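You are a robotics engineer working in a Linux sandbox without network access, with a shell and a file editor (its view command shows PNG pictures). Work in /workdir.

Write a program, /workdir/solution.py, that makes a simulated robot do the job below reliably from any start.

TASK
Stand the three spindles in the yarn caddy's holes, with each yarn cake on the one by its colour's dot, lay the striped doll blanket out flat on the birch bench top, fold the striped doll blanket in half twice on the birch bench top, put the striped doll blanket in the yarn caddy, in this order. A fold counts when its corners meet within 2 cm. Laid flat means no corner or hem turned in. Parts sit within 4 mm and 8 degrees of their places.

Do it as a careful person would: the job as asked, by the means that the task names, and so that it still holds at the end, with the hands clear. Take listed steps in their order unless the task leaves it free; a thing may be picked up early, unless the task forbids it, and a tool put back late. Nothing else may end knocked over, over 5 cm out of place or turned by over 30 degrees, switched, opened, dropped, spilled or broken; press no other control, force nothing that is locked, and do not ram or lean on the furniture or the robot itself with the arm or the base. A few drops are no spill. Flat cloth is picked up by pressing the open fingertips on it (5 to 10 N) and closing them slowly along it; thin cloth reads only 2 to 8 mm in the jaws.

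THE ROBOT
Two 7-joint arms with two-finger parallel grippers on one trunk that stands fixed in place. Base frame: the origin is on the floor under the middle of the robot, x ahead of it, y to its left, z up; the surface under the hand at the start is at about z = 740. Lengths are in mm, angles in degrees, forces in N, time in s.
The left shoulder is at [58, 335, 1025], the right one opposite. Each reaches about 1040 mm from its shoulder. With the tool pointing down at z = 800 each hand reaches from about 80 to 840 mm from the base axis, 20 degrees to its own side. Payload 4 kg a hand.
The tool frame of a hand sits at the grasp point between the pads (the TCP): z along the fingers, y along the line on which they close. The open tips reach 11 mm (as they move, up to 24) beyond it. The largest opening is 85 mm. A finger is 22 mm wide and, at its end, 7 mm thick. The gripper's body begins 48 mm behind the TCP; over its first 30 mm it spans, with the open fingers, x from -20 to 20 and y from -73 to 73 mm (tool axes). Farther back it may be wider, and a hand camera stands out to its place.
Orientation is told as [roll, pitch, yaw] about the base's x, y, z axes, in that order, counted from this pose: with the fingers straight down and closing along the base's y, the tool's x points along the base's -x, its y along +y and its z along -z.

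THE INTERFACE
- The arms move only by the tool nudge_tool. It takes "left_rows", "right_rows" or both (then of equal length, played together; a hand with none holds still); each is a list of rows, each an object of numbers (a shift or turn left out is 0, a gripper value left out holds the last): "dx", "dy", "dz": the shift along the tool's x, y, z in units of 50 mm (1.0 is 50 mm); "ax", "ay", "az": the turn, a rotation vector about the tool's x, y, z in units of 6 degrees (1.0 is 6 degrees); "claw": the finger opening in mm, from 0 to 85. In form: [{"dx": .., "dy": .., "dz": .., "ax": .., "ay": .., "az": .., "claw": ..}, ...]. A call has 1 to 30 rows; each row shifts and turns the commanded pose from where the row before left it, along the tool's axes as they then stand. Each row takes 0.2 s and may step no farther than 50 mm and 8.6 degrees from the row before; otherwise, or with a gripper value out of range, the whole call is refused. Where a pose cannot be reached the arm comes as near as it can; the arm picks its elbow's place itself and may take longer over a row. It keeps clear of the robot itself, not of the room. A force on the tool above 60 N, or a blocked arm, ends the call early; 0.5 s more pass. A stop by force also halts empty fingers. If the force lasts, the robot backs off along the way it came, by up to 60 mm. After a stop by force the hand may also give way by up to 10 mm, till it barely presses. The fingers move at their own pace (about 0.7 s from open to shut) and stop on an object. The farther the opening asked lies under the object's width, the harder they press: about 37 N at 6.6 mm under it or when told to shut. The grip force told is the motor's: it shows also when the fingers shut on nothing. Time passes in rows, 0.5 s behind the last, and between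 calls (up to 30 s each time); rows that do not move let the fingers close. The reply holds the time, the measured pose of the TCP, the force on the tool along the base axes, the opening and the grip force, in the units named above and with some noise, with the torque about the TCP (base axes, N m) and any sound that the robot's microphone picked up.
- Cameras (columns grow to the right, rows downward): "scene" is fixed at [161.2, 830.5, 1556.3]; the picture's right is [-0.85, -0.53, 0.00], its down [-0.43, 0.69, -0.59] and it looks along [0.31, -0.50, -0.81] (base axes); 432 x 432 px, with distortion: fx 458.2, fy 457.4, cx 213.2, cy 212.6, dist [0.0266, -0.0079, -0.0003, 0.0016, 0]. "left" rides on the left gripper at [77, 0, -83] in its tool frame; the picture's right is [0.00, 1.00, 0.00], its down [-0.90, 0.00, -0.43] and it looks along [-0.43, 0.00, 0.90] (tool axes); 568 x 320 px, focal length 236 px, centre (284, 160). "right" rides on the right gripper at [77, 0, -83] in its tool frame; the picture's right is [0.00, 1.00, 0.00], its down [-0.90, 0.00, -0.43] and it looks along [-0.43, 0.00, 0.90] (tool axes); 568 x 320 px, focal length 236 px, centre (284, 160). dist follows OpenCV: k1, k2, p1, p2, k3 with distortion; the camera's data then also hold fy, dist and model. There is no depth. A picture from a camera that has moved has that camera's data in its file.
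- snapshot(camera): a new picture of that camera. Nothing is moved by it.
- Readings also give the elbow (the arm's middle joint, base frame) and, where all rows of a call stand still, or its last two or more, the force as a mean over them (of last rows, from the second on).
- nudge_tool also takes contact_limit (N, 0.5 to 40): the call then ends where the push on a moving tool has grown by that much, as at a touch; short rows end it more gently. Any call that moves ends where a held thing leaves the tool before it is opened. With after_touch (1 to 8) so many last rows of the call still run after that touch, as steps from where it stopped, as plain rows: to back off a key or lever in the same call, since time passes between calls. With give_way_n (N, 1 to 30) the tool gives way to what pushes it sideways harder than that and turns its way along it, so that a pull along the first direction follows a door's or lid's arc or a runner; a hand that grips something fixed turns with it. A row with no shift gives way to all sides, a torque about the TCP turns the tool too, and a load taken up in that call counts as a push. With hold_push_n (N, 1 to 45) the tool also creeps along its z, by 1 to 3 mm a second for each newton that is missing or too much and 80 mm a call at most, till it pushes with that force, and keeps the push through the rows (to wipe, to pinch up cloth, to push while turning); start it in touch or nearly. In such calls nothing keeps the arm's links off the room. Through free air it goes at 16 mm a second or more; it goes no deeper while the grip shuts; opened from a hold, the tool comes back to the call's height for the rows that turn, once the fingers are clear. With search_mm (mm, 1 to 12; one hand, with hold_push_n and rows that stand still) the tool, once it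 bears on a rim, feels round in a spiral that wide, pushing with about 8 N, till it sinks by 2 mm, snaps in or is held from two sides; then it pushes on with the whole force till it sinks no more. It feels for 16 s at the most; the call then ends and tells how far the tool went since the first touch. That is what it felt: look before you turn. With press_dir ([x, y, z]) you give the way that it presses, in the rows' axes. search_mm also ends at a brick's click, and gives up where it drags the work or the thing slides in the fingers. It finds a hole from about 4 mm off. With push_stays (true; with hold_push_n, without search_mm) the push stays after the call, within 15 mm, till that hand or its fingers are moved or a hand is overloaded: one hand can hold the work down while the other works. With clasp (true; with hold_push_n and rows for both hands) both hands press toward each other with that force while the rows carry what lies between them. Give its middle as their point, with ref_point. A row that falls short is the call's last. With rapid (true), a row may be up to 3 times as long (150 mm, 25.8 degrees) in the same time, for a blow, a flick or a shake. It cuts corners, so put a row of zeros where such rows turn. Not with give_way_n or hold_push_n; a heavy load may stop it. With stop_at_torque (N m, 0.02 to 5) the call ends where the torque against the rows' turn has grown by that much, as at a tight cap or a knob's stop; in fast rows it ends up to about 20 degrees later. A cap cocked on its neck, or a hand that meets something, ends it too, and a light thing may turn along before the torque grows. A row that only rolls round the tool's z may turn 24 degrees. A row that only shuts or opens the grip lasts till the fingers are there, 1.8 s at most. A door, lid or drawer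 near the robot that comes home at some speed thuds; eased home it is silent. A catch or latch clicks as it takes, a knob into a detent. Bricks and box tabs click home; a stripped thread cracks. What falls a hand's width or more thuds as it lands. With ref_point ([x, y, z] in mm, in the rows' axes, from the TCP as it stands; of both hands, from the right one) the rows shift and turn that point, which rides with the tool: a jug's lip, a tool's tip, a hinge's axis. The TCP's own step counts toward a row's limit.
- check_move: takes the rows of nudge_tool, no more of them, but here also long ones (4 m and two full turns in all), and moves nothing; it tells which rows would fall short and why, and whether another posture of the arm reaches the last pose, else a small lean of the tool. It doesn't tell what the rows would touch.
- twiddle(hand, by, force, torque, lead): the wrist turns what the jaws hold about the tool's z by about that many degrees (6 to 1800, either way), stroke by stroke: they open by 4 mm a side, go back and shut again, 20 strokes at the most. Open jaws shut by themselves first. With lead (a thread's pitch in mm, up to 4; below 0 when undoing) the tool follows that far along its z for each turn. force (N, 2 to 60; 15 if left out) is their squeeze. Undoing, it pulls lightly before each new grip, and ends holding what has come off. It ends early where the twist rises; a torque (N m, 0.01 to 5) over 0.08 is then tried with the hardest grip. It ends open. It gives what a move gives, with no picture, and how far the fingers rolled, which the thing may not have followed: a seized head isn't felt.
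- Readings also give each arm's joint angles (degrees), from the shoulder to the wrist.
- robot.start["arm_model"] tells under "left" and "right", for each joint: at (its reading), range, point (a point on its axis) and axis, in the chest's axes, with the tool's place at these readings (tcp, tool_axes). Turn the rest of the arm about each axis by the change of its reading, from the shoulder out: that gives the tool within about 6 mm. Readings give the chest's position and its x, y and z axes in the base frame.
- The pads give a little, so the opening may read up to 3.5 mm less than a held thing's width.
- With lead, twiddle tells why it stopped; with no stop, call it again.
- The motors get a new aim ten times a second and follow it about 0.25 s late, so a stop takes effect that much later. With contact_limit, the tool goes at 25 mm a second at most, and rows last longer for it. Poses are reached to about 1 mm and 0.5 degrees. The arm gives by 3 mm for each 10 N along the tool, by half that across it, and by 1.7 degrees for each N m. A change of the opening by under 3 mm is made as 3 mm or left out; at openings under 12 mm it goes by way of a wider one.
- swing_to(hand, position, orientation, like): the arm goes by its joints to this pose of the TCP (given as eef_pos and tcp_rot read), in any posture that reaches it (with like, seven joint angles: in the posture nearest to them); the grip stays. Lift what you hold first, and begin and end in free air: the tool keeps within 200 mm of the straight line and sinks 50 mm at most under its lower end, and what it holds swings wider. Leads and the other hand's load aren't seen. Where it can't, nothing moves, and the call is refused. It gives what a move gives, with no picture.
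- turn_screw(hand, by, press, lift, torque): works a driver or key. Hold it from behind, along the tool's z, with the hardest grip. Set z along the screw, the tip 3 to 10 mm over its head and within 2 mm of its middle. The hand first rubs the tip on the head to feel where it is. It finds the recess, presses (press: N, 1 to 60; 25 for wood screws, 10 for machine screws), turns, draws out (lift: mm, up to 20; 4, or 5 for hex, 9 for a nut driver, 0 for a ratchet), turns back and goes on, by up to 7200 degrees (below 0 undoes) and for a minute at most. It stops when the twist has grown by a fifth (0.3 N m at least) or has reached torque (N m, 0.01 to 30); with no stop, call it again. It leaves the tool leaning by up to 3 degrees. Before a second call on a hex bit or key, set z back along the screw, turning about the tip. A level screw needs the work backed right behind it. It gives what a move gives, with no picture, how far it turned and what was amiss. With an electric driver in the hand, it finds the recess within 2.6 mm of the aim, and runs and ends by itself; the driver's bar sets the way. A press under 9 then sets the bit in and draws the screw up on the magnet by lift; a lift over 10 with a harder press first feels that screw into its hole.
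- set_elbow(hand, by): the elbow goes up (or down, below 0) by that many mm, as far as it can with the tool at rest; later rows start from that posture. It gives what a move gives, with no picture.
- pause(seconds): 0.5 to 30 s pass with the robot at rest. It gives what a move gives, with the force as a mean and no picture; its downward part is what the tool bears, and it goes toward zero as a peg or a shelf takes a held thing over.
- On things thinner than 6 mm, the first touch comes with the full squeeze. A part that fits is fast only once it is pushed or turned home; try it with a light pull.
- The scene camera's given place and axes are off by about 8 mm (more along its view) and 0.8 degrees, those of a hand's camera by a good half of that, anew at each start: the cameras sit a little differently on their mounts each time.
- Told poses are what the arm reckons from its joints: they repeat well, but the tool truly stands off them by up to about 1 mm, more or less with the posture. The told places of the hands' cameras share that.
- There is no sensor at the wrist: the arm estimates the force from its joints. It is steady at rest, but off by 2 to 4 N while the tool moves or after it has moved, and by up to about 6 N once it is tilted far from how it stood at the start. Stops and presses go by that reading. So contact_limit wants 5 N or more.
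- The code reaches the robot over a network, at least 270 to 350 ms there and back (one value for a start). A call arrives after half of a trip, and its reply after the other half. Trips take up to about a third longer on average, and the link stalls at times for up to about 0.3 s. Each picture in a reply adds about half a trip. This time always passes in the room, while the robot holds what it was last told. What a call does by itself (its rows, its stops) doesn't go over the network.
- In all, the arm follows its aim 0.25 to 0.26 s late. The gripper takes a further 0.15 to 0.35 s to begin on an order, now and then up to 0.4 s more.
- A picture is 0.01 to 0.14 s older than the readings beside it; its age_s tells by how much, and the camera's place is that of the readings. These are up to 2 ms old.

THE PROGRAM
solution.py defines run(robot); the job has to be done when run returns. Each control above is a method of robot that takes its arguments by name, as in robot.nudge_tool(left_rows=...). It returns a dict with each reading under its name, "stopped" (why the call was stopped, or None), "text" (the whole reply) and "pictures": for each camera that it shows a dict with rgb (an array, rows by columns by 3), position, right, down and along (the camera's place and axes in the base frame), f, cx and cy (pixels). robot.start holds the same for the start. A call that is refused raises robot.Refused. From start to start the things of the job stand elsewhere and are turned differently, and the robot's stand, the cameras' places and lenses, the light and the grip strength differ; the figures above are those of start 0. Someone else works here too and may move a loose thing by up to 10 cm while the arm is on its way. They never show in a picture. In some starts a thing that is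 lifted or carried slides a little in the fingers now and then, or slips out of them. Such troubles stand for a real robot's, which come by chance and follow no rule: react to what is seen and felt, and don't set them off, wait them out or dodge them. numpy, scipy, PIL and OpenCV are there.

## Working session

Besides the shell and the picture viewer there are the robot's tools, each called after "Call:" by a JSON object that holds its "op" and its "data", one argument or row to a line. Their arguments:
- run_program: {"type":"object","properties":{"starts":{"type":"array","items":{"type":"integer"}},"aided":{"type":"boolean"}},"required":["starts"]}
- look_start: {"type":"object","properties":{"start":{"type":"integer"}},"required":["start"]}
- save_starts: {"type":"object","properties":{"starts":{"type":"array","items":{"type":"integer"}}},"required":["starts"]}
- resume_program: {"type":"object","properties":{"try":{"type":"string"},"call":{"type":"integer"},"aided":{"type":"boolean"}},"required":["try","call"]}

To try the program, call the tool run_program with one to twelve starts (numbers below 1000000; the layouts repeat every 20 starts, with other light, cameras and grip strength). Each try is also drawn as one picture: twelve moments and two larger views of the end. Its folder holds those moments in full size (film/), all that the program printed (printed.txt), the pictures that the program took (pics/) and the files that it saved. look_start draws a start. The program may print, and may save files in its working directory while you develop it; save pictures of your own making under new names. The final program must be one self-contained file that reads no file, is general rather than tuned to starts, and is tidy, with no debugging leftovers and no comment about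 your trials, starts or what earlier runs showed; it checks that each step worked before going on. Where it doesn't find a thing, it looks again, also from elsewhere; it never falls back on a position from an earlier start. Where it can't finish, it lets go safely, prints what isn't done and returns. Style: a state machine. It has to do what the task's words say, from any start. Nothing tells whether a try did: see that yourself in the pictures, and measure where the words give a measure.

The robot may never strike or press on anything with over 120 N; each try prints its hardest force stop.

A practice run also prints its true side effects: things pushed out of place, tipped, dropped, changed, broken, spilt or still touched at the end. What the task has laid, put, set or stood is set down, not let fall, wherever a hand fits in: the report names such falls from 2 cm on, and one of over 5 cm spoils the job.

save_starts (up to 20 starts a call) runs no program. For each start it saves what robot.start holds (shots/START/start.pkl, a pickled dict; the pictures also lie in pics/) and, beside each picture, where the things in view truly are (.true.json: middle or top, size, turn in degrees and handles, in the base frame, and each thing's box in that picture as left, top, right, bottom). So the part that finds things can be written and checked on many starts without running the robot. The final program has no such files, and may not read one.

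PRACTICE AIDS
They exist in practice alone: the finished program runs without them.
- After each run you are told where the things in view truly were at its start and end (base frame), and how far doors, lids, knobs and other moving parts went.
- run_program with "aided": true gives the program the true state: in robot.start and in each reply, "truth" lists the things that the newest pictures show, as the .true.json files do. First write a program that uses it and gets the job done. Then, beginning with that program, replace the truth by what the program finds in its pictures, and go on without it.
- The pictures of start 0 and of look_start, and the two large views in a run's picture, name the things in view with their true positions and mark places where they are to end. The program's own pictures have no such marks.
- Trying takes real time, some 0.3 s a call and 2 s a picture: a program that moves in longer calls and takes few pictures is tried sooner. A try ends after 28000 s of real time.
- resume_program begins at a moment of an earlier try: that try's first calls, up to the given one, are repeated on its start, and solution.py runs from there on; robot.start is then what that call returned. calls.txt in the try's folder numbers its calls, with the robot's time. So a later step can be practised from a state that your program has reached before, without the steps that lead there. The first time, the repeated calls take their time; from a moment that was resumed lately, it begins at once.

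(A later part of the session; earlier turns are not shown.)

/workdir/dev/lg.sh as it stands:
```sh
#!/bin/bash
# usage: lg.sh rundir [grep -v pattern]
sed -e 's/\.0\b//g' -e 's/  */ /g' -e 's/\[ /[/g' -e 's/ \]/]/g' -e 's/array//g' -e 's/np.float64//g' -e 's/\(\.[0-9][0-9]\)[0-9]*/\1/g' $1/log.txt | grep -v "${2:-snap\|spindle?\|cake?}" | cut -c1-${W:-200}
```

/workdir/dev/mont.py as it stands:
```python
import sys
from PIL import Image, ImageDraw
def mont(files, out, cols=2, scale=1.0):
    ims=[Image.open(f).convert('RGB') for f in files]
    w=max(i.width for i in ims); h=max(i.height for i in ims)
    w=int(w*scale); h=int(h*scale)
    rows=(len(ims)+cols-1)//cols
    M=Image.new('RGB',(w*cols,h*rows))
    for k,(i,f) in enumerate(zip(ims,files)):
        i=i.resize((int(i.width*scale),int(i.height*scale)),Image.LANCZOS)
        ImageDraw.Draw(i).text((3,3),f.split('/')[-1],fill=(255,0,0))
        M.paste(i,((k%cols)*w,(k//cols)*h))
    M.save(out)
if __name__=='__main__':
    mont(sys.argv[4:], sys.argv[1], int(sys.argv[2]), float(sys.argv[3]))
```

Call:
{"op": "run_program", "data": {
  "starts": [0,3,4,9,12,14,15,17],
  "aided": true
}}

```text
start 0: the program ran to its end; ended at 162 s after 63 calls; force stops 0; side effects: none; picture: runs/022_start0/film.png
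truly, at the start (base frame, mm): caddy spindle middle [491.0, 494.0, 752.0], turned 91.0 degrees; yarn cake middle [397.0, 552.0, 766.0], turned -89.0 degrees; caddy spindle middle [490.0, 554.0, 752.0], turned 91.0 degrees; yarn cake middle [395.0, 632.0, 766.0], turned -89.0 degrees; caddy spindle middle [489.0, 614.0, 752.0], turned 91.0 degrees; yarn cake middle [398.0, 472.0, 766.0], turned -89.0 degrees; striped doll blanket middle [447.0, 171.0, 765.0], its own corners [[462.0, 152.0, 743.0], [462.0, 260.0, 743.0], [402.0, 236.0, 758.0], [377.0, 44.0, 743.0]], 26% lying open; birch bench top top [635.0, 455.0, 740.0], turned -90.0 degrees; yarn caddy top [446.0, 553.0, 746.0], turned 91.0 degrees; yarn caddy middle [402.0, 552.0, 756.0], turned 91.0 degrees; orange jumper middle [663.0, -137.0, 769.0], its own corners (two of the hem, then the upper outer ends) [[769.0, -144.0, 744.0], [565.0, -207.0, 743.0], [609.0, -148.0, 743.0], [660.0, -86.0, 743.0]], the middle of its top edge [694.0, -191.0, 741.0], 17% lying open
truly, at the end (base frame, mm): caddy spindle middle [491.0, 494.0, 752.0], turned 91.0 degrees; yarn cake middle [397.0, 552.0, 766.0], turned -89.0 degrees; caddy spindle middle [490.0, 554.0, 752.0], turned 91.0 degrees; yarn cake middle [395.0, 632.0, 766.0], turned -89.0 degrees; caddy spindle middle [489.0, 614.0, 752.0], turned 91.0 degrees; yarn cake middle [398.0, 472.0, 766.0], turned -89.0 degrees; striped doll blanket middle [410.0, 13.0, 754.0], its own corners [[356.0, -48.0, 743.0], [344.0, -52.0, 758.0], [342.0, -59.0, 746.0], [349.0, -57.0, 743.0]], 25% lying open; birch bench top top [635.0, 455.0, 740.0], turned -90.0 degrees; yarn caddy top [446.0, 553.0, 746.0], turned 91.0 degrees; orange jumper middle [663.0, -137.0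, 768.0], its own corners (two of the hem, then the upper outer ends) [[769.0, -144.0, 744.0], [565.0, -207.0, 743.0], [609.0, -148.0, 743.0], [660.0, -86.0, 743.0]], the middle of its top edge [694.0, -191.0, 741.0], 17% lying open

start 3: the program ran to its end; ended at 163 s after 63 calls; force stops 0; side effects: none; picture: runs/022_start3/film.png
truly, at the start (base frame, mm): caddy spindle middle [554.0, 400.0, 752.0], turned 108.0 degrees; yarn cake middle [446.0, 428.0, 766.0], turned -72.0 degrees; caddy spindle middle [535.0, 457.0, 752.0], turned 108.0 degrees; yarn cake middle [422.0, 505.0, 766.0], turned -72.0 degrees; caddy spindle middle [517.0, 514.0, 752.0], turned 108.0 degrees; yarn cake middle [471.0, 352.0, 766.0], turned -72.0 degrees; striped doll blanket middle [397.0, 20.0, 765.0], its own corners [[412.0, 1.0, 743.0], [412.0, 110.0, 743.0], [352.0, 86.0, 758.0], [327.0, -106.0, 743.0]], 26% lying open; birch bench top top [585.0, 305.0, 740.0], turned -90.0 degrees; yarn caddy top [493.0, 444.0, 746.0], turned 108.0 degrees; yarn caddy middle [451.0, 430.0, 756.0], turned 108.0 degrees
truly, at the end (base frame, mm): caddy spindle middle [554.0, 400.0, 752.0], turned 108.0 degrees; yarn cake middle [446.0, 428.0, 766.0], turned -72.0 degrees; caddy spindle middle [535.0, 457.0, 752.0], turned 108.0 degrees; yarn cake middle [422.0, 505.0, 766.0], turned -72.0 degrees; caddy spindle middle [517.0, 514.0, 752.0], turned 108.0 degrees; yarn cake middle [471.0, 352.0, 766.0], turned -72.0 degrees; striped doll blanket middle [424.0, -58.0, 751.0], its own corners [[308.0, -16.0, 746.0], [347.0, -126.0, 755.0], [352.0, -140.0, 747.0], [345.0, -136.0, 745.0]], 33% lying open; birch bench top top [585.0, 305.0, 740.0], turned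 -90.0 degrees; yarn caddy top [493.0, 444.0, 746.0], turned 108.0 degrees; orange jumper middle [613.0, -287.0, 769.0], its own corners (two of the hem, then the upper outer ends) [[719.0, -294.0, 744.0], [515.0, -358.0, 743.0], [559.0, -298.0, 743.0], [610.0, -236.0, 743.0]], the middle of its top edge [644.0, -342.0, 741.0], 17% lying open; yarn caddy middle [451.0, 430.0, 756.0], turned 108.0 degrees

start 4: the program ran to its end; ended at 101 s after 36 calls; force stops 0; side effects: blanket is still touched; picture: runs/022_start4/film.png
truly, at the start (base frame, mm): caddy spindle middle [650.0, 542.0, 752.0], turned 125.0 degrees; yarn cake middle [539.0, 538.0, 766.0], turned -55.0 degrees; caddy spindle middle [616.0, 591.0, 752.0], turned 125.0 degrees; yarn cake middle [493.0, 604.0, 766.0], turned -55.0 degrees; caddy spindle middle [582.0, 641.0, 752.0], turned 125.0 degrees; yarn cake middle [584.0, 472.0, 766.0], turned -55.0 degrees; striped doll blanket middle [497.0, 121.0, 765.0], its own corners [[512.0, 102.0, 743.0], [512.0, 210.0, 743.0], [452.0, 186.0, 758.0], [427.0, -6.0, 743.0]], 26% lying open; birch bench top top [685.0, 405.0, 740.0], turned -90.0 degrees; yarn caddy top [579.0, 566.0, 746.0], turned 125.0 degrees; yarn caddy middle [543.0, 541.0, 756.0], turned 125.0 degrees
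truly, at the end (base frame, mm): caddy spindle middle [650.0, 542.0, 752.0], turned 125.0 degrees; yarn cake middle [539.0, 538.0, 766.0], turned -55.0 degrees; caddy spindle middle [616.0, 591.0, 752.0], turned 125.0 degrees; yarn cake middle [493.0, 604.0, 766.0], turned -55.0 degrees; caddy spindle middle [582.0, 641.0, 752.0], turned 125.0 degrees; yarn cake middle [584.0, 472.0, 766.0], turned -55.0 degrees; striped doll blanket middle [315.0, -35.0, 947.0], its own corners [[294.0, -87.0, 865.0], [280.0, -16.0, 761.0], [336.0, 34.0, 865.0], [327.0, -108.0, 1086.0]], 19% lying open; birch bench top top [685.0, 405.0, 740.0], turned -90.0 degrees; yarn caddy top [579.0, 566.0, 746.0], turned 125.0 degrees
 line 1042, in run
    pinch(body, nips, 34, FLAT); lay(body, nips, yb, xh, 121, True)
                                 ~~~^^^^^^^^^^^^^^^^^^^^^^^^^^^^^^^
  File "solution.py", line 1016, in lay
    body.go_both(both((-280, 1000), (-340, 1110)), pace=25); corners('hang'); PX.snapshot(camera='scene')
    ~~~~~~~~~~~~^^^^^^^^^^^^^^^^^^^^^^^^^^^^^^^^^^^^^^^^^^^
  File "solution.py", line 248, in go_both
    raise Setback(f'a move ended early: {stopped}')
<run_path>.Setback: a move ended early: stopped in row 17 (left hand): the held thing left the tool; the commanded pose is now the measured one

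start 9: the program ran to its end; ended at 162 s after 63 calls; force stops 0; side effects: none; picture: runs/022_start9/film.png
truly, at the start (base frame, mm): caddy spindle middle [399.0, 497.0, 752.0], turned -175.0 degrees; yarn cake middle [346.0, 399.0, 766.0], turned 5.0 degrees; caddy spindle middle [339.0, 492.0, 752.0], turned -175.0 degrees; yarn cake middle [267.0, 392.0, 766.0], turned 5.0 degrees; caddy spindle middle [279.0, 487.0, 752.0], turned -175.0 degrees; yarn cake middle [426.0, 406.0, 766.0], turned 5.0 degrees; striped doll blanket middle [397.0, -30.0, 765.0], its own corners [[412.0, -49.0, 743.0], [412.0, 60.0, 743.0], [352.0, 36.0, 758.0], [327.0, -156.0, 743.0]], 26% lying open; birch bench top top [585.0, 255.0, 740.0], turned -90.0 degrees; yarn caddy top [342.0, 448.0, 746.0], turned -175.0 degrees; yarn caddy middle [346.0, 404.0, 756.0], turned -175.0 degrees
truly, at the end (base frame, mm): caddy spindle middle [399.0, 497.0, 752.0], turned -175.0 degrees; yarn cake middle [346.0, 399.0, 766.0], turned 5.0 degrees; caddy spindle middle [339.0, 492.0, 752.0], turned -175.0 degrees; yarn cake middle [267.0, 392.0, 766.0], turned 5.0 degrees; caddy spindle middle [279.0, 487.0, 752.0], turned -175.0 degrees; yarn cake middle [426.0, 406.0, 766.0], turned 5.0 degrees; striped doll blanket middle [393.0, -77.0, 753.0], its own corners [[342.0, -136.0, 742.0], [322.0, -147.0, 757.0], [325.0, -154.0, 746.0], [331.0, -159.0, 743.0]], 27% lying open; yarn caddy top [342.0, 448.0, 746.0], turned -175.0 degrees; yarn caddy middle [346.0, 404.0, 756.0], turned -175.0 degrees; orange jumper middle [613.0, -337.0, 769.0], its own corners (two of the hem, then the upper outer ends) [[719.0, -344.0, 744.0], [515.0, -408.0, 743.0], [559.0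, -348.0, 743.0], [610.0, -286.0, 743.0]], the middle of its top edge [644.0, -392.0, 741.0], 17% lying open

start 12: the program ran to its end; ended at 162 s after 63 calls; force stops 0; side effects: none; picture: runs/022_start12/film.png
truly, at the start (base frame, mm): caddy spindle middle [380.0, 419.0, 752.0], turned 31.0 degrees; yarn cake middle [382.0, 530.0, 766.0], turned -149.0 degrees; caddy spindle middle [431.0, 450.0, 752.0], turned 31.0 degrees; yarn cake middle [451.0, 572.0, 766.0], turned -149.0 degrees; caddy spindle middle [482.0, 482.0, 752.0], turned 31.0 degrees; yarn cake middle [314.0, 489.0, 766.0], turned -149.0 degrees; striped doll blanket middle [397.0, 170.0, 765.0], its own corners [[412.0, 151.0, 743.0], [412.0, 260.0, 743.0], [352.0, 236.0, 758.0], [327.0, 44.0, 743.0]], 26% lying open; birch bench top top [585.0, 455.0, 740.0], turned -90.0 degrees; yarn caddy top [408.0, 488.0, 746.0], turned 31.0 degrees; yarn caddy middle [385.0, 526.0, 756.0], turned 31.0 degrees; orange jumper middle [613.0, -137.0, 769.0], its own corners (two of the hem, then the upper outer ends) [[719.0, -144.0, 744.0], [515.0, -208.0, 743.0], [559.0, -148.0, 743.0], [610.0, -86.0, 743.0]], the middle of its top edge [644.0, -192.0, 741.0], 17% lying open
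truly, at the end (base frame, mm): caddy spindle middle [380.0, 419.0, 752.0], turned 31.0 degrees; yarn cake middle [382.0, 530.0, 766.0], turned -149.0 degrees; caddy spindle middle [431.0, 450.0, 752.0], turned 31.0 degrees; yarn cake middle [451.0, 572.0, 766.0], turned -149.0 degrees; caddy spindle middle [482.0, 482.0, 752.0], turned 31.0 degrees; yarn cake middle [314.0, 489.0, 766.0], turned -149.0 degrees; striped doll blanket middle [404.0, -11.0, 753.0], its own corners [[336.0, -80.0, 743.0], [331.0, -72.0, 758.0], [337.0, -87.0, 753.0], [334.0, -84.0, 748.0]], 26% lying open; birch bench top top [585.0, 455.0, 740.0], turned -90.0 degrees; yarn caddy top [408.0, 488.0, 746.0], turned 31.0 degrees; orange jumper middle [612.0, -137.0, 767.0], its own corners (two of the hem, then the upper outer ends) [[719.0, -144.0, 744.0], [515.0, -208.0, 743.0], [558.0, -149.0, 743.0], [609.0, -86.0, 744.0]], the middle of its top edge [644.0, -192.0, 741.0], 17% lying open

start 14: the program ran to its end; ended at 166 s after 63 calls; force stops 0; side effects: none; picture: runs/022_start14/film.png
truly, at the start (base frame, mm): caddy spindle middle [377.0, 404.0, 752.0], turned -15.0 degrees; yarn cake middle [459.0, 479.0, 766.0], turned 165.0 degrees; caddy spindle middle [435.0, 389.0, 752.0], turned -15.0 degrees; yarn cake middle [536.0, 458.0, 766.0], turned 165.0 degrees; caddy spindle middle [493.0, 373.0, 752.0], turned -15.0 degrees; yarn cake middle [382.0, 500.0, 766.0], turned 165.0 degrees; striped doll blanket middle [397.0, 120.0, 765.0], its own corners [[412.0, 101.0, 743.0], [412.0, 210.0, 743.0], [352.0, 186.0, 758.0], [327.0, -6.0, 743.0]], 26% lying open; birch bench top top [585.0, 405.0, 740.0], turned -90.0 degrees; yarn caddy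 top [446.0, 432.0, 746.0], turned -15.0 degrees; yarn caddy middle [458.0, 474.0, 756.0], turned -15.0 degrees; orange jumper middle [613.0, -187.0, 769.0], its own corners (two of the hem, then the upper outer ends) [[719.0, -194.0, 744.0], [515.0, -258.0, 743.0], [559.0, -198.0, 743.0], [610.0, -136.0, 743.0]], the middle of its top edge [644.0, -242.0, 741.0], 17% lying open
truly, at the end (base frame, mm): caddy spindle middle [377.0, 404.0, 752.0], turned -15.0 degrees; yarn cake middle [459.0, 479.0, 766.0], turned 165.0 degrees; caddy spindle middle [435.0, 389.0, 752.0], turned -15.0 degrees; yarn cake middle [536.0, 458.0, 766.0], turned 165.0 degrees; caddy spindle middle [493.0, 373.0, 752.0], turned -15.0 degrees; yarn cake middle [382.0, 500.0, 766.0], turned 165.0 degrees; striped doll blanket middle [412.0, -34.0, 754.0], its own corners [[354.0, -99.0, 743.0], [345.0, -96.0, 759.0], [344.0, -108.0, 752.0], [349.0, -106.0, 747.0]], 25% lying open; birch bench top top [585.0, 405.0, 740.0], turned -90.0 degrees; yarn caddy top [446.0, 432.0, 746.0], turned -15.0 degrees; orange jumper middle [613.0, -186.0, 767.0], its own corners (two of the hem, then the upper outer ends) [[719.0, -194.0, 744.0], [515.0, -258.0, 743.0], [558.0, -199.0, 743.0], [610.0, -136.0, 744.0]], the middle of its top edge [644.0, -242.0, 741.0], 17% lying open

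start 15: the program ran to its end; ended at 161 s after 63 calls; force stops 0; side effects: none; picture: runs/022_start15/film.png
truly, at the start (base frame, mm): caddy spindle middle [578.0, 523.0, 752.0], turned 166.0 degrees; yarn cake middle [497.0, 447.0, 766.0], turned -14.0 degrees; caddy spindle middle [520.0, 538.0, 752.0], turned 166.0 degrees; yarn cake middle [419.0, 467.0, 766.0], turned -14.0 degrees; caddy spindle middle [462.0, 553.0, 752.0], turned 166.0 degrees; yarn cake middle [574.0, 427.0, 766.0], turned -14.0 degrees; striped doll blanket middle [397.0, 21.0, 765.0], its own corners [[412.0, 2.0, 743.0], [412.0, 110.0, 743.0], [352.0, 86.0, 758.0], [327.0, -106.0, 743.0]], 26% lying open; birch bench top top [585.0, 305.0, 740.0], turned -90.0 degrees; yarn caddy top [509.0, 495.0, 746.0], turned 166.0 degrees; yarn caddy middle [498.0, 452.0, 756.0], turned 166.0 degrees; orange jumper middle [613.0, -287.0, 769.0], its own corners (two of the hem, then the upper outer ends) [[719.0, -294.0, 744.0], [515.0, -357.0, 743.0], [559.0, -298.0, 743.0], [610.0, -236.0, 743.0]], the middle of its top edge [644.0, -341.0, 741.0], 17% lying open
truly, at the end (base frame, mm): caddy spindle middle [578.0, 523.0, 752.0], turned 166.0 degrees; yarn cake middle [497.0, 447.0, 766.0], turned -14.0 degrees; caddy spindle middle [520.0, 538.0, 752.0], turned 166.0 degrees; yarn cake middle [419.0, 467.0, 766.0], turned -14.0 degrees; caddy spindle middle [462.0, 553.0, 752.0], turned 166.0 degrees; yarn cake middle [574.0, 427.0, 766.0], turned -14.0 degrees; striped doll blanket middle [378.0, -57.0, 753.0], its own corners [[316.0, -110.0, 743.0], [310.0, -120.0, 758.0], [312.0, -132.0, 748.0], [302.0, -131.0, 743.0]], 27% lying open; birch bench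 top top [585.0, 305.0, 740.0], turned -90.0 degrees; yarn caddy middle [498.0, 452.0, 756.0], turned 166.0 degrees; orange jumper middle [613.0, -287.0, 769.0], its own corners (two of the hem, then the upper outer ends) [[719.0, -294.0, 744.0], [515.0, -357.0, 743.0], [559.0, -298.0, 743.0], [610.0, -236.0, 743.0]], the middle of its top edge [644.0, -341.0, 741.0], 17% lying open

start 17: the program ran to its end; ended at 164 s after 63 calls; force stops 0; side effects: none; picture: runs/022_start17/film.png
truly, at the start (base frame, mm): caddy spindle middle [385.0, 475.0, 752.0], turned -21.0 degrees; yarn cake middle [474.0, 542.0, 766.0], turned 159.0 degrees; caddy spindle middle [441.0, 454.0, 752.0], turned -21.0 degrees; yarn cake middle [548.0, 514.0, 766.0], turned 159.0 degrees; caddy spindle middle [497.0, 433.0, 752.0], turned -21.0 degrees; yarn cake middle [399.0, 570.0, 766.0], turned 159.0 degrees; striped doll blanket middle [397.0, 171.0, 765.0], its own corners [[412.0, 152.0, 743.0], [412.0, 260.0, 743.0], [352.0, 236.0, 758.0], [327.0, 44.0, 743.0]], 26% lying open; birch bench top top [585.0, 455.0, 740.0], turned -90.0 degrees; yarn caddy top [456.0, 496.0, 746.0], turned -21.0 degrees; yarn caddy middle [472.0, 537.0, 756.0], turned -21.0 degrees; orange jumper middle [613.0, -137.0, 769.0], its own corners (two of the hem, then the upper outer ends) [[719.0, -144.0, 744.0], [515.0, -207.0, 743.0], [559.0, -148.0, 743.0], [610.0, -86.0, 743.0]], the middle of its top edge [644.0, -191.0, 741.0], 17% lying open
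truly, at the end (base frame, mm): caddy spindle middle [385.0, 475.0, 752.0], turned -21.0 degrees; yarn cake middle [474.0, 542.0, 766.0], turned 159.0 degrees; caddy spindle middle [441.0, 454.0, 752.0], turned -21.0 degrees; yarn cake middle [548.0, 514.0, 766.0], turned 159.0 degrees; caddy spindle middle [497.0, 433.0, 752.0], turned -21.0 degrees; yarn cake middle [399.0, 570.0, 766.0], turned 159.0 degrees; striped doll blanket middle [455.0, 58.0, 754.0], its own corners [[443.0, 197.0, 743.0], [373.0, -40.0, 743.0], [374.0, -70.0, 743.0], [565.0, 105.0, 743.0]], 34% lying open; birch bench top top [585.0, 455.0, 740.0], turned -90.0 degrees; yarn caddy top [456.0, 496.0, 746.0], turned -21.0 degrees; orange jumper middle [614.0, -134.0, 766.0], its own corners (two of the hem, then the upper outer ends) [[719.0, -143.0, 744.0], [515.0, -207.0, 743.0], [559.0, -148.0, 743.0], [610.0, -86.0, 743.0]], the middle of its top edge [644.0, -191.0, 741.0], 17% lying open; low basket middle [618.0, -345.0, 770.0], turned -87.0 degrees
```

```bash
cd /workdir; for s in 0 3 4 9 12 14 15 17; do echo "== $s"; grep "CLOTH\|VARIANT\|^caddy" runs/022_start$s/log.txt | grep -v "start\|crumple" | sed 's/CLOTH //; s/, /,/g' | cut -c1-140; done
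```

```text
== 0
VARIANT 0 shift 0 hold 25 shake False
caddy [283.9 550.5] 90.8 mount [-2.9 -5.6  7.5  0.1 -0.3  0. ] miss 0.12 offset [0.8 0.2 0. ]
pinched [[462,152,743],[462,260,743],[428,220,745],[374,46,747]] open 0.22 top 807.0 spread 231.4/231.4
hang [[322,-42,786],[330,211,782],[322,227,1089],[282,-43,1090]] open 0.09 top 1108.0 spread 405.2/272.9
laid [[339,-57,743],[337,220,743],[674,222,743],[671,-47,764]] open 1.0 top 764.0 spread 436.0/436.0
pinched [[341,-56,743],[341,222,743],[647,220,743],[643,-42,764]] open 0.95 top 764.0 spread 412.1/412.1
folded once [[340,-56,743],[341,222,743],[327,213,749],[336,-62,750]] open 0.52 top 757.0 spread 284.1/284.0
pinched [[341,-55,743],[349,222,743],[334,213,767],[336,-61,750]] open 0.49 top 771.0 spread 283.4/283.3
folded twice [[341,-55,743],[343,-49,759],[334,-61,752],[336,-61,747]] open 0.27 top 775.0 spread 18.4/15.0
pinched [[368,-30,746],[359,-36,778],[365,-33,755],[368,-32,750]] open 0.24 top 778.0 spread 33.8/10.8
carried [[476,78,962],[467,71,993],[473,75,971],[476,76,966]] open 0.13 top 993.0 spread 33.0/11.4
down [[359,-36,749],[350,-43,780],[356,-39,758],[359,-39,753]] open 0.23 top 780.0 spread 33.0/11.4
open [[358,-46,743],[349,-52,763],[345,-54,754],[350,-54,746]] open 0.25 top 783.0 spread 22.7/15.3
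set down [[356,-48,743],[344,-52,758],[342,-59,746],[349,-57,743]] open 0.25 top 781.0 spread 19.6/17.8
== 3
VARIANT 3 shift 4 hold 0 shake False
caddy [339.1 392.9] 108.0 mount [-0.8  0.6  1.6  0.3  0.4  0.1] miss 0.15 offset [0.1 0.7 0. ]
pinched [[412,1,743],[412,110,743],[378,72,741],[330,-105,750]] open 0.22 top 808.0 spread 230.2/230.1
hang [[302,-120,787],[334,135,780],[323,159,1088],[278,-100,1088]] open 0.07 top 1103.0 spread 411.0/279.8
laid [[343,-136,743],[335,139,743],[674,139,743],[675,-134,743]] open 1.0 top 748.0 spread 436.0/436.0
pinched [[343,-136,743],[338,142,743],[645,137,743],[645,-133,744]] open 0.95 top 757.0 spread 412.2/412.2
folded once [[343,-136,743],[338,142,743],[334,135,752],[343,-142,754]] open 0.52 top 754.0 spread 284.3/284.0
pinched [[343,-136,743],[347,141,743],[341,131,771],[343,-142,754]] open 0.49 top 771.0 spread 283.2/283.0
folded twice [[343,-136,743],[348,-129,759],[348,-144,753],[342,-142,749]] open 0.26 top 776.0 spread 18.2/15.0
pinched [[371,-109,746],[364,-115,778],[373,-120,761],[371,-115,755]] open 0.25 top 778.0 spread 33.3/11.2
carried [[465,-18,827],[481,4,991],[484,-5,976],[480,-2,970]] open 0.14 top 991.0 spread 166.2/27.2
down [[300,-20,746],[367,-113,781],[370,-122,766],[366,-120,760]] open 0.31 top 781.0 spread 125.3/123.7
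open [[308,-16,746],[354,-124,757],[357,-136,748],[350,-132,745]] open 0.33 top 766.0 spread 129.6/129.6
set down [[308,-16,746],[347,-126,755],[352,-140,747],[345,-136,745]] open 0.33 top 766.0 spread 131.6/131.6
== 4
VARIANT 4 shift 7 hold 10 shake False
caddy [445.5 474.4] 124.6 mount [-0.1 -1.5  3.8 -0.2  0.3  0. ] miss 0.13 offset [ 1.  -0.2  0. ]
pinched [[512,102,743],[512,210,743],[474,167,751],[429,-2,748]] open 0.22 top 807.0 spread 227.7/227.7
hang [[319,-66,770],[339,184,801],[314,159,1097],[272,-58,1090]] open 0.1 top 1104.0 spread 397.0/251.1
laid [[341,-73,743],[363,204,747],[630,199,760],[595,-70,748]] open 0.88 top 762.0 spread 397.2/396.9
pinched [[347,-76,743],[360,202,747],[603,201,743],[568,-65,747]] open 0.82 top 758.0 spread 377.2/377.2
== 9
VARIANT 9 shift 10 hold -15 shake False
caddy [355.5 286.4] -175.3 mount [ -2.5   1.8 -16.5  -0.1   0.4   0.2] miss 0.19 offset [0.5 0.6 0. ]
pinched [[412,-49,743],[412,60,743],[378,18,745],[326,-154,747]] open 0.22 top 808.0 spread 230.7/230.6
hang [[319,-116,790],[319,137,783],[323,159,1090],[291,-121,1093]] open 0.08 top 1109.0 spread 407.0/281.8
laid [[342,-131,743],[336,144,743],[674,145,743],[678,-129,743]] open 1.0 top 749.0 spread 437.6/437.6
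pinched [[343,-131,743],[338,145,743],[645,141,742],[649,-130,743]] open 0.95 top 757.0 spread 415.1/415.1
folded once [[343,-131,743],[338,145,743],[331,133,754],[343,-141,753]] open 0.52 top 757.0 spread 286.2/286.0
pinched [[343,-131,743],[349,145,743],[338,130,773],[343,-140,753]] open 0.49 top 773.0 spread 285.2/285.1
folded twice [[343,-131,743],[343,-126,759],[339,-135,753],[342,-140,748]] open 0.27 top 777.0 spread 17.8/14.0
pinched [[369,-106,747],[358,-113,780],[364,-110,761],[370,-113,756]] open 0.25 top 780.0 spread 35.5/13.0
carried [[473,3,960],[482,15,994],[478,8,977],[481,2,972]] open 0.13 top 994.0 spread 37.2/15.0
down [[356,-127,743],[370,-102,786],[366,-109,770],[370,-115,765]] open 0.25 top 786.0 spread 51.7/28.7
open [[369,-115,742],[353,-125,763],[357,-132,750],[360,-138,744]] open 0.26 top 772.0 spread 28.2/24.7
set down [[342,-136,742],[322,-147,757],[325,-154,746],[331,-159,743]] open 0.27 top 770.0 spread 27.3/25.5
== 12
VARIANT 12 shift 0 hold 0 shake True
caddy [324.  627.4] 31.7 mount [ 1.3  0.2 -6.9  0.  -0.2 -0. ] miss 0.09 offset [ 0.3 -0.9  0. ]
pinched [[412,151,743],[412,259,743],[378,220,746],[329,42,743]] open 0.22 top 807.0 spread 232.3/232.3
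hang [[325,-40,783],[298,201,782],[320,221,1088],[296,-61,1081]] open 0.09 top 1102.0 spread 401.5/283.0
shaken [[322,-45,783],[320,202,781],[320,221,1088],[297,-58,1074]] open 0.08 top 1102.0 spread 404.7/279.9
laid [[347,-65,743],[338,208,746],[675,218,743],[682,-59,743]] open 1.0 top 754.0 spread 435.5/435.5
pinched [[350,-67,743],[341,210,746],[647,216,743],[656,-58,744]] open 0.96 top 757.0 spread 413.6/413.6
folded once [[350,-67,743],[341,211,745],[339,207,752],[351,-71,754]] open 0.52 top 754.0 spread 282.3/282.2
pinched [[349,-65,743],[352,212,743],[349,204,771],[350,-70,754]] open 0.49 top 771.0 spread 282.2/282.0
folded twice [[349,-65,743],[352,-56,760],[352,-70,754],[349,-70,749]] open 0.26 top 776.0 spread 19.5/14.3
pinched [[376,-39,746],[367,-43,776],[376,-47,759],[376,-45,755]] open 0.25 top 776.0 spread 31.6/9.8
carried [[480,73,956],[481,78,988],[485,70,971],[484,71,968]] open 0.11 top 988.0 spread 32.4/8.9
down [[370,-45,749],[371,-39,781],[375,-48,764],[374,-47,761]] open 0.24 top 781.0 spread 32.6/9.8
open [[366,-56,743],[362,-46,761],[367,-62,753],[364,-59,749]] open 0.26 top 773.0 spread 21.0/16.8
set down [[336,-80,743],[331,-72,758],[337,-87,753],[334,-84,748]] open 0.26 top 772.0 spread 17.7/16.2
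== 14
VARIANT 14 shift 4 hold 25 shake True
caddy [489.1 587.8] -15.4 mount [ 1.2 -2.9 -0.7  0.  -0.   0. ] miss 0.12 offset [-0.   1.2  0. ]
pinched [[412,101,743],[412,210,743],[375,168,745],[327,-1,747]] open 0.22 top 808.0 spread 227.5/227.5
hang [[324,-86,778],[354,170,781],[324,179,1089],[283,-72,1092]] open 0.12 top 1103.0 spread 408.6/265.0
shaken [[295,-83,779],[339,167,779],[324,179,1089],[282,-72,1092]] open 0.07 top 1103.0 spread 406.9/263.6
laid [[341,-103,743],[339,173,745],[673,173,743],[673,-100,743]] open 1.0 top 749.0 spread 431.7/431.7
pinched [[341,-103,743],[340,174,746],[644,170,744],[645,-100,743]] open 0.94 top 760.0 spread 410.0/410.0
folded once [[341,-103,743],[340,174,745],[338,169,754],[342,-108,754]] open 0.51 top 754.0 spread 282.2/282.0
pinched [[341,-103,743],[348,175,743],[344,167,768],[342,-107,754]] open 0.49 top 768.0 spread 282.3/282.1
folded twice [[341,-103,743],[341,-92,760],[342,-107,753],[341,-108,748]] open 0.26 top 775.0 spread 20.2/16.0
pinched [[369,-77,746],[359,-80,778],[366,-83,760],[369,-82,753]] open 0.25 top 778.0 spread 33.7/10.4
carried [[477,32,962],[467,29,994],[475,27,976],[477,27,969]] open 0.13 top 994.0 spread 33.7/10.4
down [[362,-83,750],[351,-86,782],[359,-89,764],[362,-88,757]] open 0.24 top 782.0 spread 34.0/11.4
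open [[357,-98,743],[350,-96,761],[348,-104,759],[353,-104,753]] open 0.25 top 782.0 spread 19.4/10.8
set down [[354,-99,743],[345,-96,759],[344,-108,752],[349,-106,747]] open 0.25 top 780.0 spread 18.6/13.5
== 15
VARIANT 15 shift 7 hold -15 shake True
caddy [468.3 338. ] 165.1 mount [ 0.5  2.7 -2.7 -0.1 -0.1  0. ] miss 0.13 offset [-0.4 -1.   0. ]
pinched [[412,2,743],[412,110,743],[378,69,747],[328,-99,749]] open 0.22 top 808.0 spread 225.3/225.2
hang [[320,-91,776],[357,152,780],[324,171,1091],[306,-115,1102]] open 0.07 top 1103.0 spread 421.4/286.6
shaken [[325,-93,776],[318,164,778],[324,171,1090],[307,-115,1103]] open 0.07 top 1104.0 spread 428.5/286.5
laid [[329,-98,743],[335,175,743],[674,158,744],[662,-117,743]] open 1.0 top 745.0 spread 438.4/438.4
pinched [[329,-98,743],[339,178,743],[645,155,742],[632,-117,743]] open 0.95 top 757.0 spread 415.8/415.8
folded once [[329,-98,743],[339,178,743],[331,168,755],[325,-109,753]] open 0.52 top 757.0 spread 287.5/287.3
pinched [[329,-98,743],[351,176,743],[337,165,770],[325,-108,753]] open 0.49 top 770.0 spread 285.4/285.2
folded twice [[329,-98,743],[335,-97,759],[331,-109,753],[325,-108,748]] open 0.27 top 775.0 spread 18.5/14.9
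pinched [[356,-74,747],[350,-83,779],[356,-82,760],[357,-80,753]] open 0.25 top 779.0 spread 33.8/10.8
carried [[468,29,961],[479,36,991],[476,27,976],[473,27,970]] open 0.13 top 991.0 spread 32.7/13.0
down [[350,-83,755],[361,-75,786],[358,-83,770],[355,-84,764]] open 0.24 top 786.0 spread 33.9/13.6
open [[347,-89,750],[347,-93,779],[350,-106,772],[343,-101,772]] open 0.26 top 779.0 spread 29.3/17.3
set down [[316,-110,743],[310,-120,758],[312,-132,748],[302,-131,743]] open 0.27 top 771.0 spread 25.2/25.2
== 17
VARIANT 17 shift 10 hold 10 shake True
caddy [514.  647.8] -20.0 mount [ 2.   1.6  7.2 -0.3  0.3  0.1] miss 0.15 offset [-0.4  1.   0. ]
pinched [[412,152,743],[412,260,743],[376,218,753],[331,42,743]] open 0.22 top 808.0 spread 232.6/232.6
hang [[312,-50,780],[309,211,779],[319,213,1097],[274,-18,1077]] open 0.08 top 1100.0 spread 412.0/263.1
shaken [[310,-46,779],[327,208,779],[319,213,1097],[274,-17,1076]] open 0.08 top 1100.0 spread 410.2/259.2
laid [[336,-58,743],[332,221,746],[670,208,743],[669,-57,743]] open 0.99 top 750.0 spread 436.9/436.9
pinched [[336,-57,743],[335,222,745],[641,207,742],[673,-55,743]] open 0.98 top 752.0 spread 437.0/437.0
folded once [[339,-57,743],[334,222,746],[355,222,763],[595,100,743]] open 0.62 top 772.0 spread 300.3/300.3
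pinched [[338,-54,743],[347,224,743],[371,211,765],[595,99,743]] open 0.59 top 774.0 spread 299.1/299.1
folded twice [[339,-53,743],[338,-49,748],[365,-82,755],[583,62,760]] open 0.32 top 782.0 spread 270.3/269.7
pinched [[380,-41,743],[378,-38,749],[404,-56,756],[584,60,758]] open 0.27 top 782.0 spread 228.3/228.1
carried [[449,210,771],[511,83,913],[520,72,903],[581,112,772]] open 0.14 top 979.0 spread 203.7/164.4
down [[453,203,743],[404,-21,742],[413,-49,745],[565,109,743]] open 0.29 top 787.0 spread 255.2/255.2
open [[452,203,743],[393,-29,742],[396,-58,743],[565,111,743]] open 0.31 top 786.0 spread 266.9/266.9
set down [[443,197,743],[373,-40,743],[374,-70,743],[565,105,743]] open 0.34 top 786.0 spread 275.8/275.8
```

```bash
cd /workdir && W=170 dev/lg.sh runs/022_start17 'xxxx' | sed -n '/pinched/,$p' | head -42; W=170 dev/lg.sh runs/022_start4 | sed -n '/CLOTH crumple/,$p' | head -32; ls runs/022_start4/pics runs/022_start17/pics | grep png | tr '\n' ' '
```

```text
CLOTH pinched [[412, 152, 743], [412, 260, 743], [376, 218, 753], [331, 42, 743]] open 0.22 top 808 spread 232.6/232.6
 #20 nudge l [368.1 206.1 830.2 53.2 0.1 -0.1] F [0.6 -0.8 -1.9] o 3.9 25 q [3 26 -25 125 20 33 -96] t49/210 
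 #20 nudge r [343.7 73.7 829. -56.5 0.1 -0.1] F [0.9 -0.6 -2.] o 3.9 25 q [70 40 24 95 -20 50 -94] t49/210 
 #21 nudge l [319.7 204.6 1111.5 89.3 -4. 0.5] F [1.1 -30.2 -1.5] o 3.9 25 q [-1 -4 -21 98 -5 85 -108] t53/255 
 #21 nudge r [321.3 4.6 1110.8 -88.9 -2. 0.2] F [-0.4 30.5 -1.4] o 3.6 24 q [80 16 40 80 -11 87 -130] t53/255 
CLOTH hang [[312, -50, 780], [309, 211, 779], [319, 213, 1097], [274, -18, 1077]] open 0.08 top 1100 spread 412/263.1
 #22 snap scene
 #23 nudge l [319.7 205. 1111.9 89.3 -4. 0.6] F [0.6 -30.6 -1.7] o 3.9 24 q [-1 -4 -20 98 -5 85 -108] t56/278 
 #23 nudge r [321.2 4.7 1110.9 -88.9 -2. 0.2] F [-1.2 29.8 -1.3] o 3.6 24 q [80 16 40 79 -11 87 -130] t56/278 
CLOTH shaken [[310, -46, 779], [327, 208, 779], [319, 213, 1097], [274, -17, 1076]] open 0.08 top 1100 spread 410.2/259.2
 #24 nudge l [636. 209.9 787. 89. -1.7 0.1] F [0.8 -23.2 -0.1] o 3.9 24 q [2 54 -17 73 15 55 -110] t61/347 
 #24 nudge r [632.9 12.4 788. -88.8 -2. 0.1] F [-2.2 23.3 -1.4] o 3.6 25 q [41 64 30 52 -30 70 -104] t61/347 
 #25 nudge l [635.6 205. 790. 88.9 -2.2 0.] F [0.2 -1.1 1.] o 60.1 0 q [2 54 -17 73 14 55 -110] t64/457 
 #25 nudge r [631.6 17.6 790.6 -88.9 -2.4 0.2] F [-0.1 -0.2 -1.3] o 60.1 0 q [41 64 29 52 -30 70 -105] t64/457 
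 #26 nudge l [638. 231.7 860.1 90. -0. 0.1] F [0.4 0.3 -1.3] o 60.1 0 q [2 48 -16 70 13 64 -108] t66/460 
 #26 nudge r [637.2 -9. 858.4 -89.9 0.1 -0.2] F [-1. -0.5 -1.7] o 60.1 0 q [40 60 31 47 -27 79 -106] t66/460 
 #27 nudge r [330.5 -331.6 1078.9 40.3 -0.1 0.] F [-0.1 -0.7 -0.7] o 85.3 0 q [17 -6 15 106 2 80 38] t71/470 
 #28 nudge l [485.3 220.2 992.8 -82.9 25.1 0.5] F [0.9 -0.7 -0.5] o 84.8 0 q [-50 45 -83 99 27 61 48] t77/483 
 #29 snap left
CLOTH laid [[336, -58, 743], [332, 221, 746], [670, 208, 743], [669, -57, 743]] open 0.99 top 750 spread 436.9/436.9
 #30 nudge l [656.1 193.8 851.1 89.4 0.2 0.2] F [0. -0.3 -0.6] o 39.5 0 q [6 52 -15 63 13 67 -110] t84/498 
 #31 nudge r [654.7 -42.8 850.3 89.8 -0.2 0.] F [0.3 -0.4 -0.5] o 40.3 0 q [28 58 6 48 -5 74 66] t89/506 
 #32 nudge l [655.9 194.3 790.7 89.9 0.2 0.1] F [0.6 0.6 -1.4] o 39.5 0 q [6 56 -14 66 13 59 -111] t90/539 
 #32 nudge r [654.2 -42.9 790.2 89.8 -0.1 0.] F [-0.8 -0.3 -1.4] o 40.3 0 q [28 62 5 51 -5 67 66] t90/539 
 #33 nudge l [656.6 194.1 765.7 89.9 0.1 0.] F [1. -1.2 3.] o 40 1 q [6 58 -14 67 15 56 -112] t91/592 
 #33 nudge r [655.4 -42. 768.1 89.8 -0.1 0.] F [-1.5 -0.7 8.6] o 41.1 2 q [28 64 5 52 -5 65 66] t91/592 
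 #34 nudge l [639.7 194. 767.3 89.7 0.1 -0.4] F [1.1 0.1 3.6] o 3.6 25 q [6 56 -14 72 15 53 -113] t94/702 
 #34 nudge r [639.2 -41.7 769.8 90. 0.1 -0.4] F [0.2 -0.7 9.1] o 0.5 0 q [28 61 5 57 -4 61 66] t94/702 
 #35 nudge l [639.7 194. 767.3 89.7 0.1 -0.4] F [1. 0. 3.6] o 3.6 25 q [6 56 -14 72 15 53 -113] t95/744 
 #35 nudge r [639.2 -41.7 769.8 90. 0.1 -0.4] F [0.2 -0.6 9.] o 0.5 0 q [28 61 5 57 -4 61 66] t95/744 
CLOTH pinched [[336, -57, 743], [335, 222, 745], [641, 207, 742], [673, -55, 743]] open 0.98 top 752 spread 437/437
 #36 nudge l [372.7 197.7 786.2 89.7 0. 0.1] F [0. 0.3 0.1] o 3.6 24 q [13 32 -12 126 16 24 -129] t100/874 
 #36 nudge r [375.7 -54.7 786.2 90.1 -0. 0.] F [-0.6 0.4 -0.8] o 0.8 0 q [44 37 4 111 -4 32 53] t100/874 
 #37 nudge l [373.1 197.7 786.7 89.7 0. 0.1] F [-0.2 0.3 -0.5] o 60.3 0 q [13 32 -12 125 16 24 -128] t102/897 
 #37 nudge r [375.6 -54.7 786.1 90. -0. 0.] F [-0.6 0.5 -1.] o 60.8 0 q [44 37 4 111 -4 32 53] t102/897 
 #38 nudge l [373.3 197.7 859.1 89.7 -0. 0.] F [-0.5 1.1 -0.7] o 60.3 0 q [8 22 -19 121 12 38 -124] t103/910 
 #38 nudge r [375.6 -54.2 858.4 90. 0.1 -0.1] F [0.6 -1.5 -1.1] o 60.8 0 q [45 28 6 108 -4 44 53] t103/910 
 #39 nudge r [331.6 -330.9 1078.2 40.4 -0.2 0.2] F [-0.9 -0.4 -0.8] o 85.3 0 q [23 -6 21 106 2 80 38] t107/920 
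 #40 nudge l [419.7 185.3 932.4 -90.9 24.9 0.3] F [0.2 0.1 -0.8] o 85.3 0 q [-48 46 -82 113 31 50 47] t114/933 
 #41 snap left
CLOTH folded once [[339, -57, 743], [334, 222, 746], [355, 222, 763], [595, 100, 743]] open 0.62 top 772 spread 300.3/300.3
 #42 nudge l [415.7 202.3 851.2 -0.5 -0. -0.2] F [0.3 -0.3 0.] o 40 0 q [-6 30 -36 115 25 43 -44] t119/943 
CLOTH crumple [[512, 102, 743], [512, 210, 743], [452, 186, 758], [427, -6, 743]] open 0.26 top 812 spread 232.1/232.1
 #14 nudge l [453.3 166.3 851.7 52.8 0.1 0.3] F [-0.4 0.4 -0.8] o 40.3 0 q [10 32 -19 106 14 45 -88] t35/56 
 #15 nudge r [430.4 13.7 852.7 -56.3 -0.1 0.] F [0.2 0.9 0.9] o 40.3 0 q [60 40 28 91 -21 54 -81] t41/67 
 #16 nudge l [452.7 166.4 791.2 52.8 -0. 0.4] F [0.9 -0.2 -1.6] o 40.3 0 q [12 38 -15 109 16 36 -90] t42/84 
 #16 nudge r [430.9 14.2 793.6 -56.3 0. 0.1] F [-0.2 1. 0.7] o 40.3 0 q [58 45 25 94 -24 47 -79] t42/84 
 #17 nudge l [454.2 165.7 764.8 52.7 0.1 -0.1] F [0.5 1.1 4.6] o 40.8 0 q [13 41 -13 110 18 31 -91] t43/119 
 #17 nudge r [431.5 14.8 766.5 -56.4 -0. 0.4] F [-0.7 1. 6.5] o 40.8 1 q [57 48 23 95 -26 43 -78] t43/119 
 #18 nudge l [467.6 155.8 767.1 53.1 -0.1 0.1] F [-1.7 1.8 5.2] o 4.5 45 q [14 42 -14 106 16 34 -91] t46/181 
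 #18 nudge r [444.7 24.2 768.1 -56.4 0.1 0.4] F [-2.6 0.1 6.5] o 3.5 45 q [57 49 24 91 -25 45 -79] t46/181 
 #19 nudge l [467.6 155.8 767.1 53.1 -0.1 0.1] F [-1.7 1.9 5.2] o 4.5 45 q [14 42 -14 106 16 34 -91] t48/196 
 #19 nudge r [444.7 24.2 768.1 -56.4 0.1 0.4] F [-2.6 0.2 6.6] o 3.5 44 q [57 49 24 91 -25 45 -79] t48/196 
CLOTH pinched [[512, 102, 743], [512, 210, 743], [474, 167, 751], [429, -2, 748]] open 0.22 top 807 spread 227.7/227.7
 #20 nudge l [467. 155.7 829.7 53.1 -0.2 0.2] F [0.5 0.4 -1.9] o 4.5 45 q [11 36 -18 104 15 43 -89] t49/213 
 #20 nudge r [445. 23.6 831.6 -56.3 0.1 0.3] F [-0.5 1.9 -0.7] o 3.5 45 q [58 43 26 89 -22 53 -81] t49/213 
 #21 nudge l [314.5 148.6 1113.6 89.2 -5.5 1.4] F [3.7 -33.4 -0.6] o 3.2 45 q [16 -1 -14 95 -6 84 -118] t53/248 
 #21 nudge r [320.5 -44.6 1111.5 -88.7 -2. 0.] F [-2.8 35.1 -1.2] o 3.2 45 q [80 10 42 86 -8 86 -127] t53/248 
CLOTH hang [[319, -66, 770], [339, 184, 801], [314, 159, 1097], [272, -58, 1090]] open 0.1 top 1104 spread 397/251.1
 #23 nudge l [634.5 156. 787.7 88.7 -2.3 -0.] F [0.8 -26.2 -0.1] o 3.2 44 q [11 54 -10 71 7 55 -109] t59/302 
 #23 nudge r [633.1 -34.3 788.7 -88.6 -2. -0.] F [-1.8 27.8 -1.] o 3.2 45 q [39 61 31 59 -32 66 -98] t59/302 
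 #24 nudge l [636.3 181.3 783.5 89.7 -0. 0.2] F [0.3 1.1 -0.8] o 60.8 0 q [10 54 -8 71 8 55 -109] t63/345 SHORT
 #24 nudge r [627.5 -10.5 792.2 -87.9 -3.9 0.2] F [-0.7 1.9 0.5] o 60.8 0 q [40 61 30 59 -32 66 -99] t63/345 SHORT
 #25 nudge l [636.9 181.5 857.4 89.7 0.1 0.2] F [0.9 0.3 -2.3] o 60.8 0 q [10 49 -8 67 7 64 -108] t65/349 
 #25 nudge r [638.1 -63.7 860.4 -87.9 -3.9 0.2] F [0.4 1.6 0.7] o 60.8 0 q [36 54 31 59 -30 72 -95] t65/349 
 #26 nudge r [341.2 -362.3 1060.3 42.3 2.8 2.6] F [-0.2 0.9 -0.3] o 85.1 0 q [6 -3 16 107 -3 76 53] t70/360 
 #27 nudge l [492.8 170.4 990.8 -88.4 24.8 -0.2] F [1.1 0.5 -1.5] o 85.1 0 q [-39 42 -75 95 21 60 53] t77/375 
CLOTH laid [[341, -73, 743], [363, 204, 747], [630, 199, 760], [595, -70, 748]] open 0.88 top 762 spread 397.2/396.9
 #29 nudge l [614.3 186.9 849.8 82.2 0.4 0.2] F [1.2 0.8 -0.8] o 40 0 q [10 46 -9 74 8 60 -102] t84/391 
 #30 nudge r [582.7 -60.5 852.5 85. 4. 0.2] F [0.3 1. 0.5] o 40 0 q [27 46 3 73 -7 59 64] t88/399 
 #31 nudge l [614.2 186.8 790.4 82.2 0.4 0.1] F [0.7 0.3 -0.5] o 40 0 q [10 51 -8 77 8 53 -102] t90/404 
 #31 nudge r [583. -56.2 793.4 85. 4. 0.1] F [-0.5 1.8 0.7] o 40 0 q [27 51 2 76 -7 52 64] t90/404 
 #32 nudge l [616.5 186.8 766.8 82.3 0.3 -0.5] F [-0.1 2.3 7.1] o 40.8 1 q [10 53 -9 78 10 49 -104] t91/422 
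 #32 nudge r [584.7 -55. 768. 84.9 4.1 -0.2] F [-1.7 -0.4 6.6] o 40.3 1 q [27 53 2 76 -7 48 64] t91/422 
000_left.png 000_right.png 000_scene.png 004_left.png 007_left.png 009_left.png 012_left.png 014_left.png 017_left.png 030_scene.png 040_left.png 058_left.png 071_left.png 079_scene.png 085_left.png 000_left.png 000_right.png 000_scene.png 004_left.png 007_left.png 009_left.png 012_left.png 014_left.png 017_left.png 030_scene.png 040_left.png 
```

```bash
cd /workdir && python3 dev/mont.py tmp/m.png 3 1.0 $(for s in 0 12; do ls runs/022_start$s/pics/*left.png | tail -5; ls runs/022_start$s/pics/*scene.png | sed -n 2p; done)  $(ls runs/022_start4/pics/*left.png | tail -2) $(ls runs/022_start17/pics/*left.png | tail -4)
```

```text
(no output)
```

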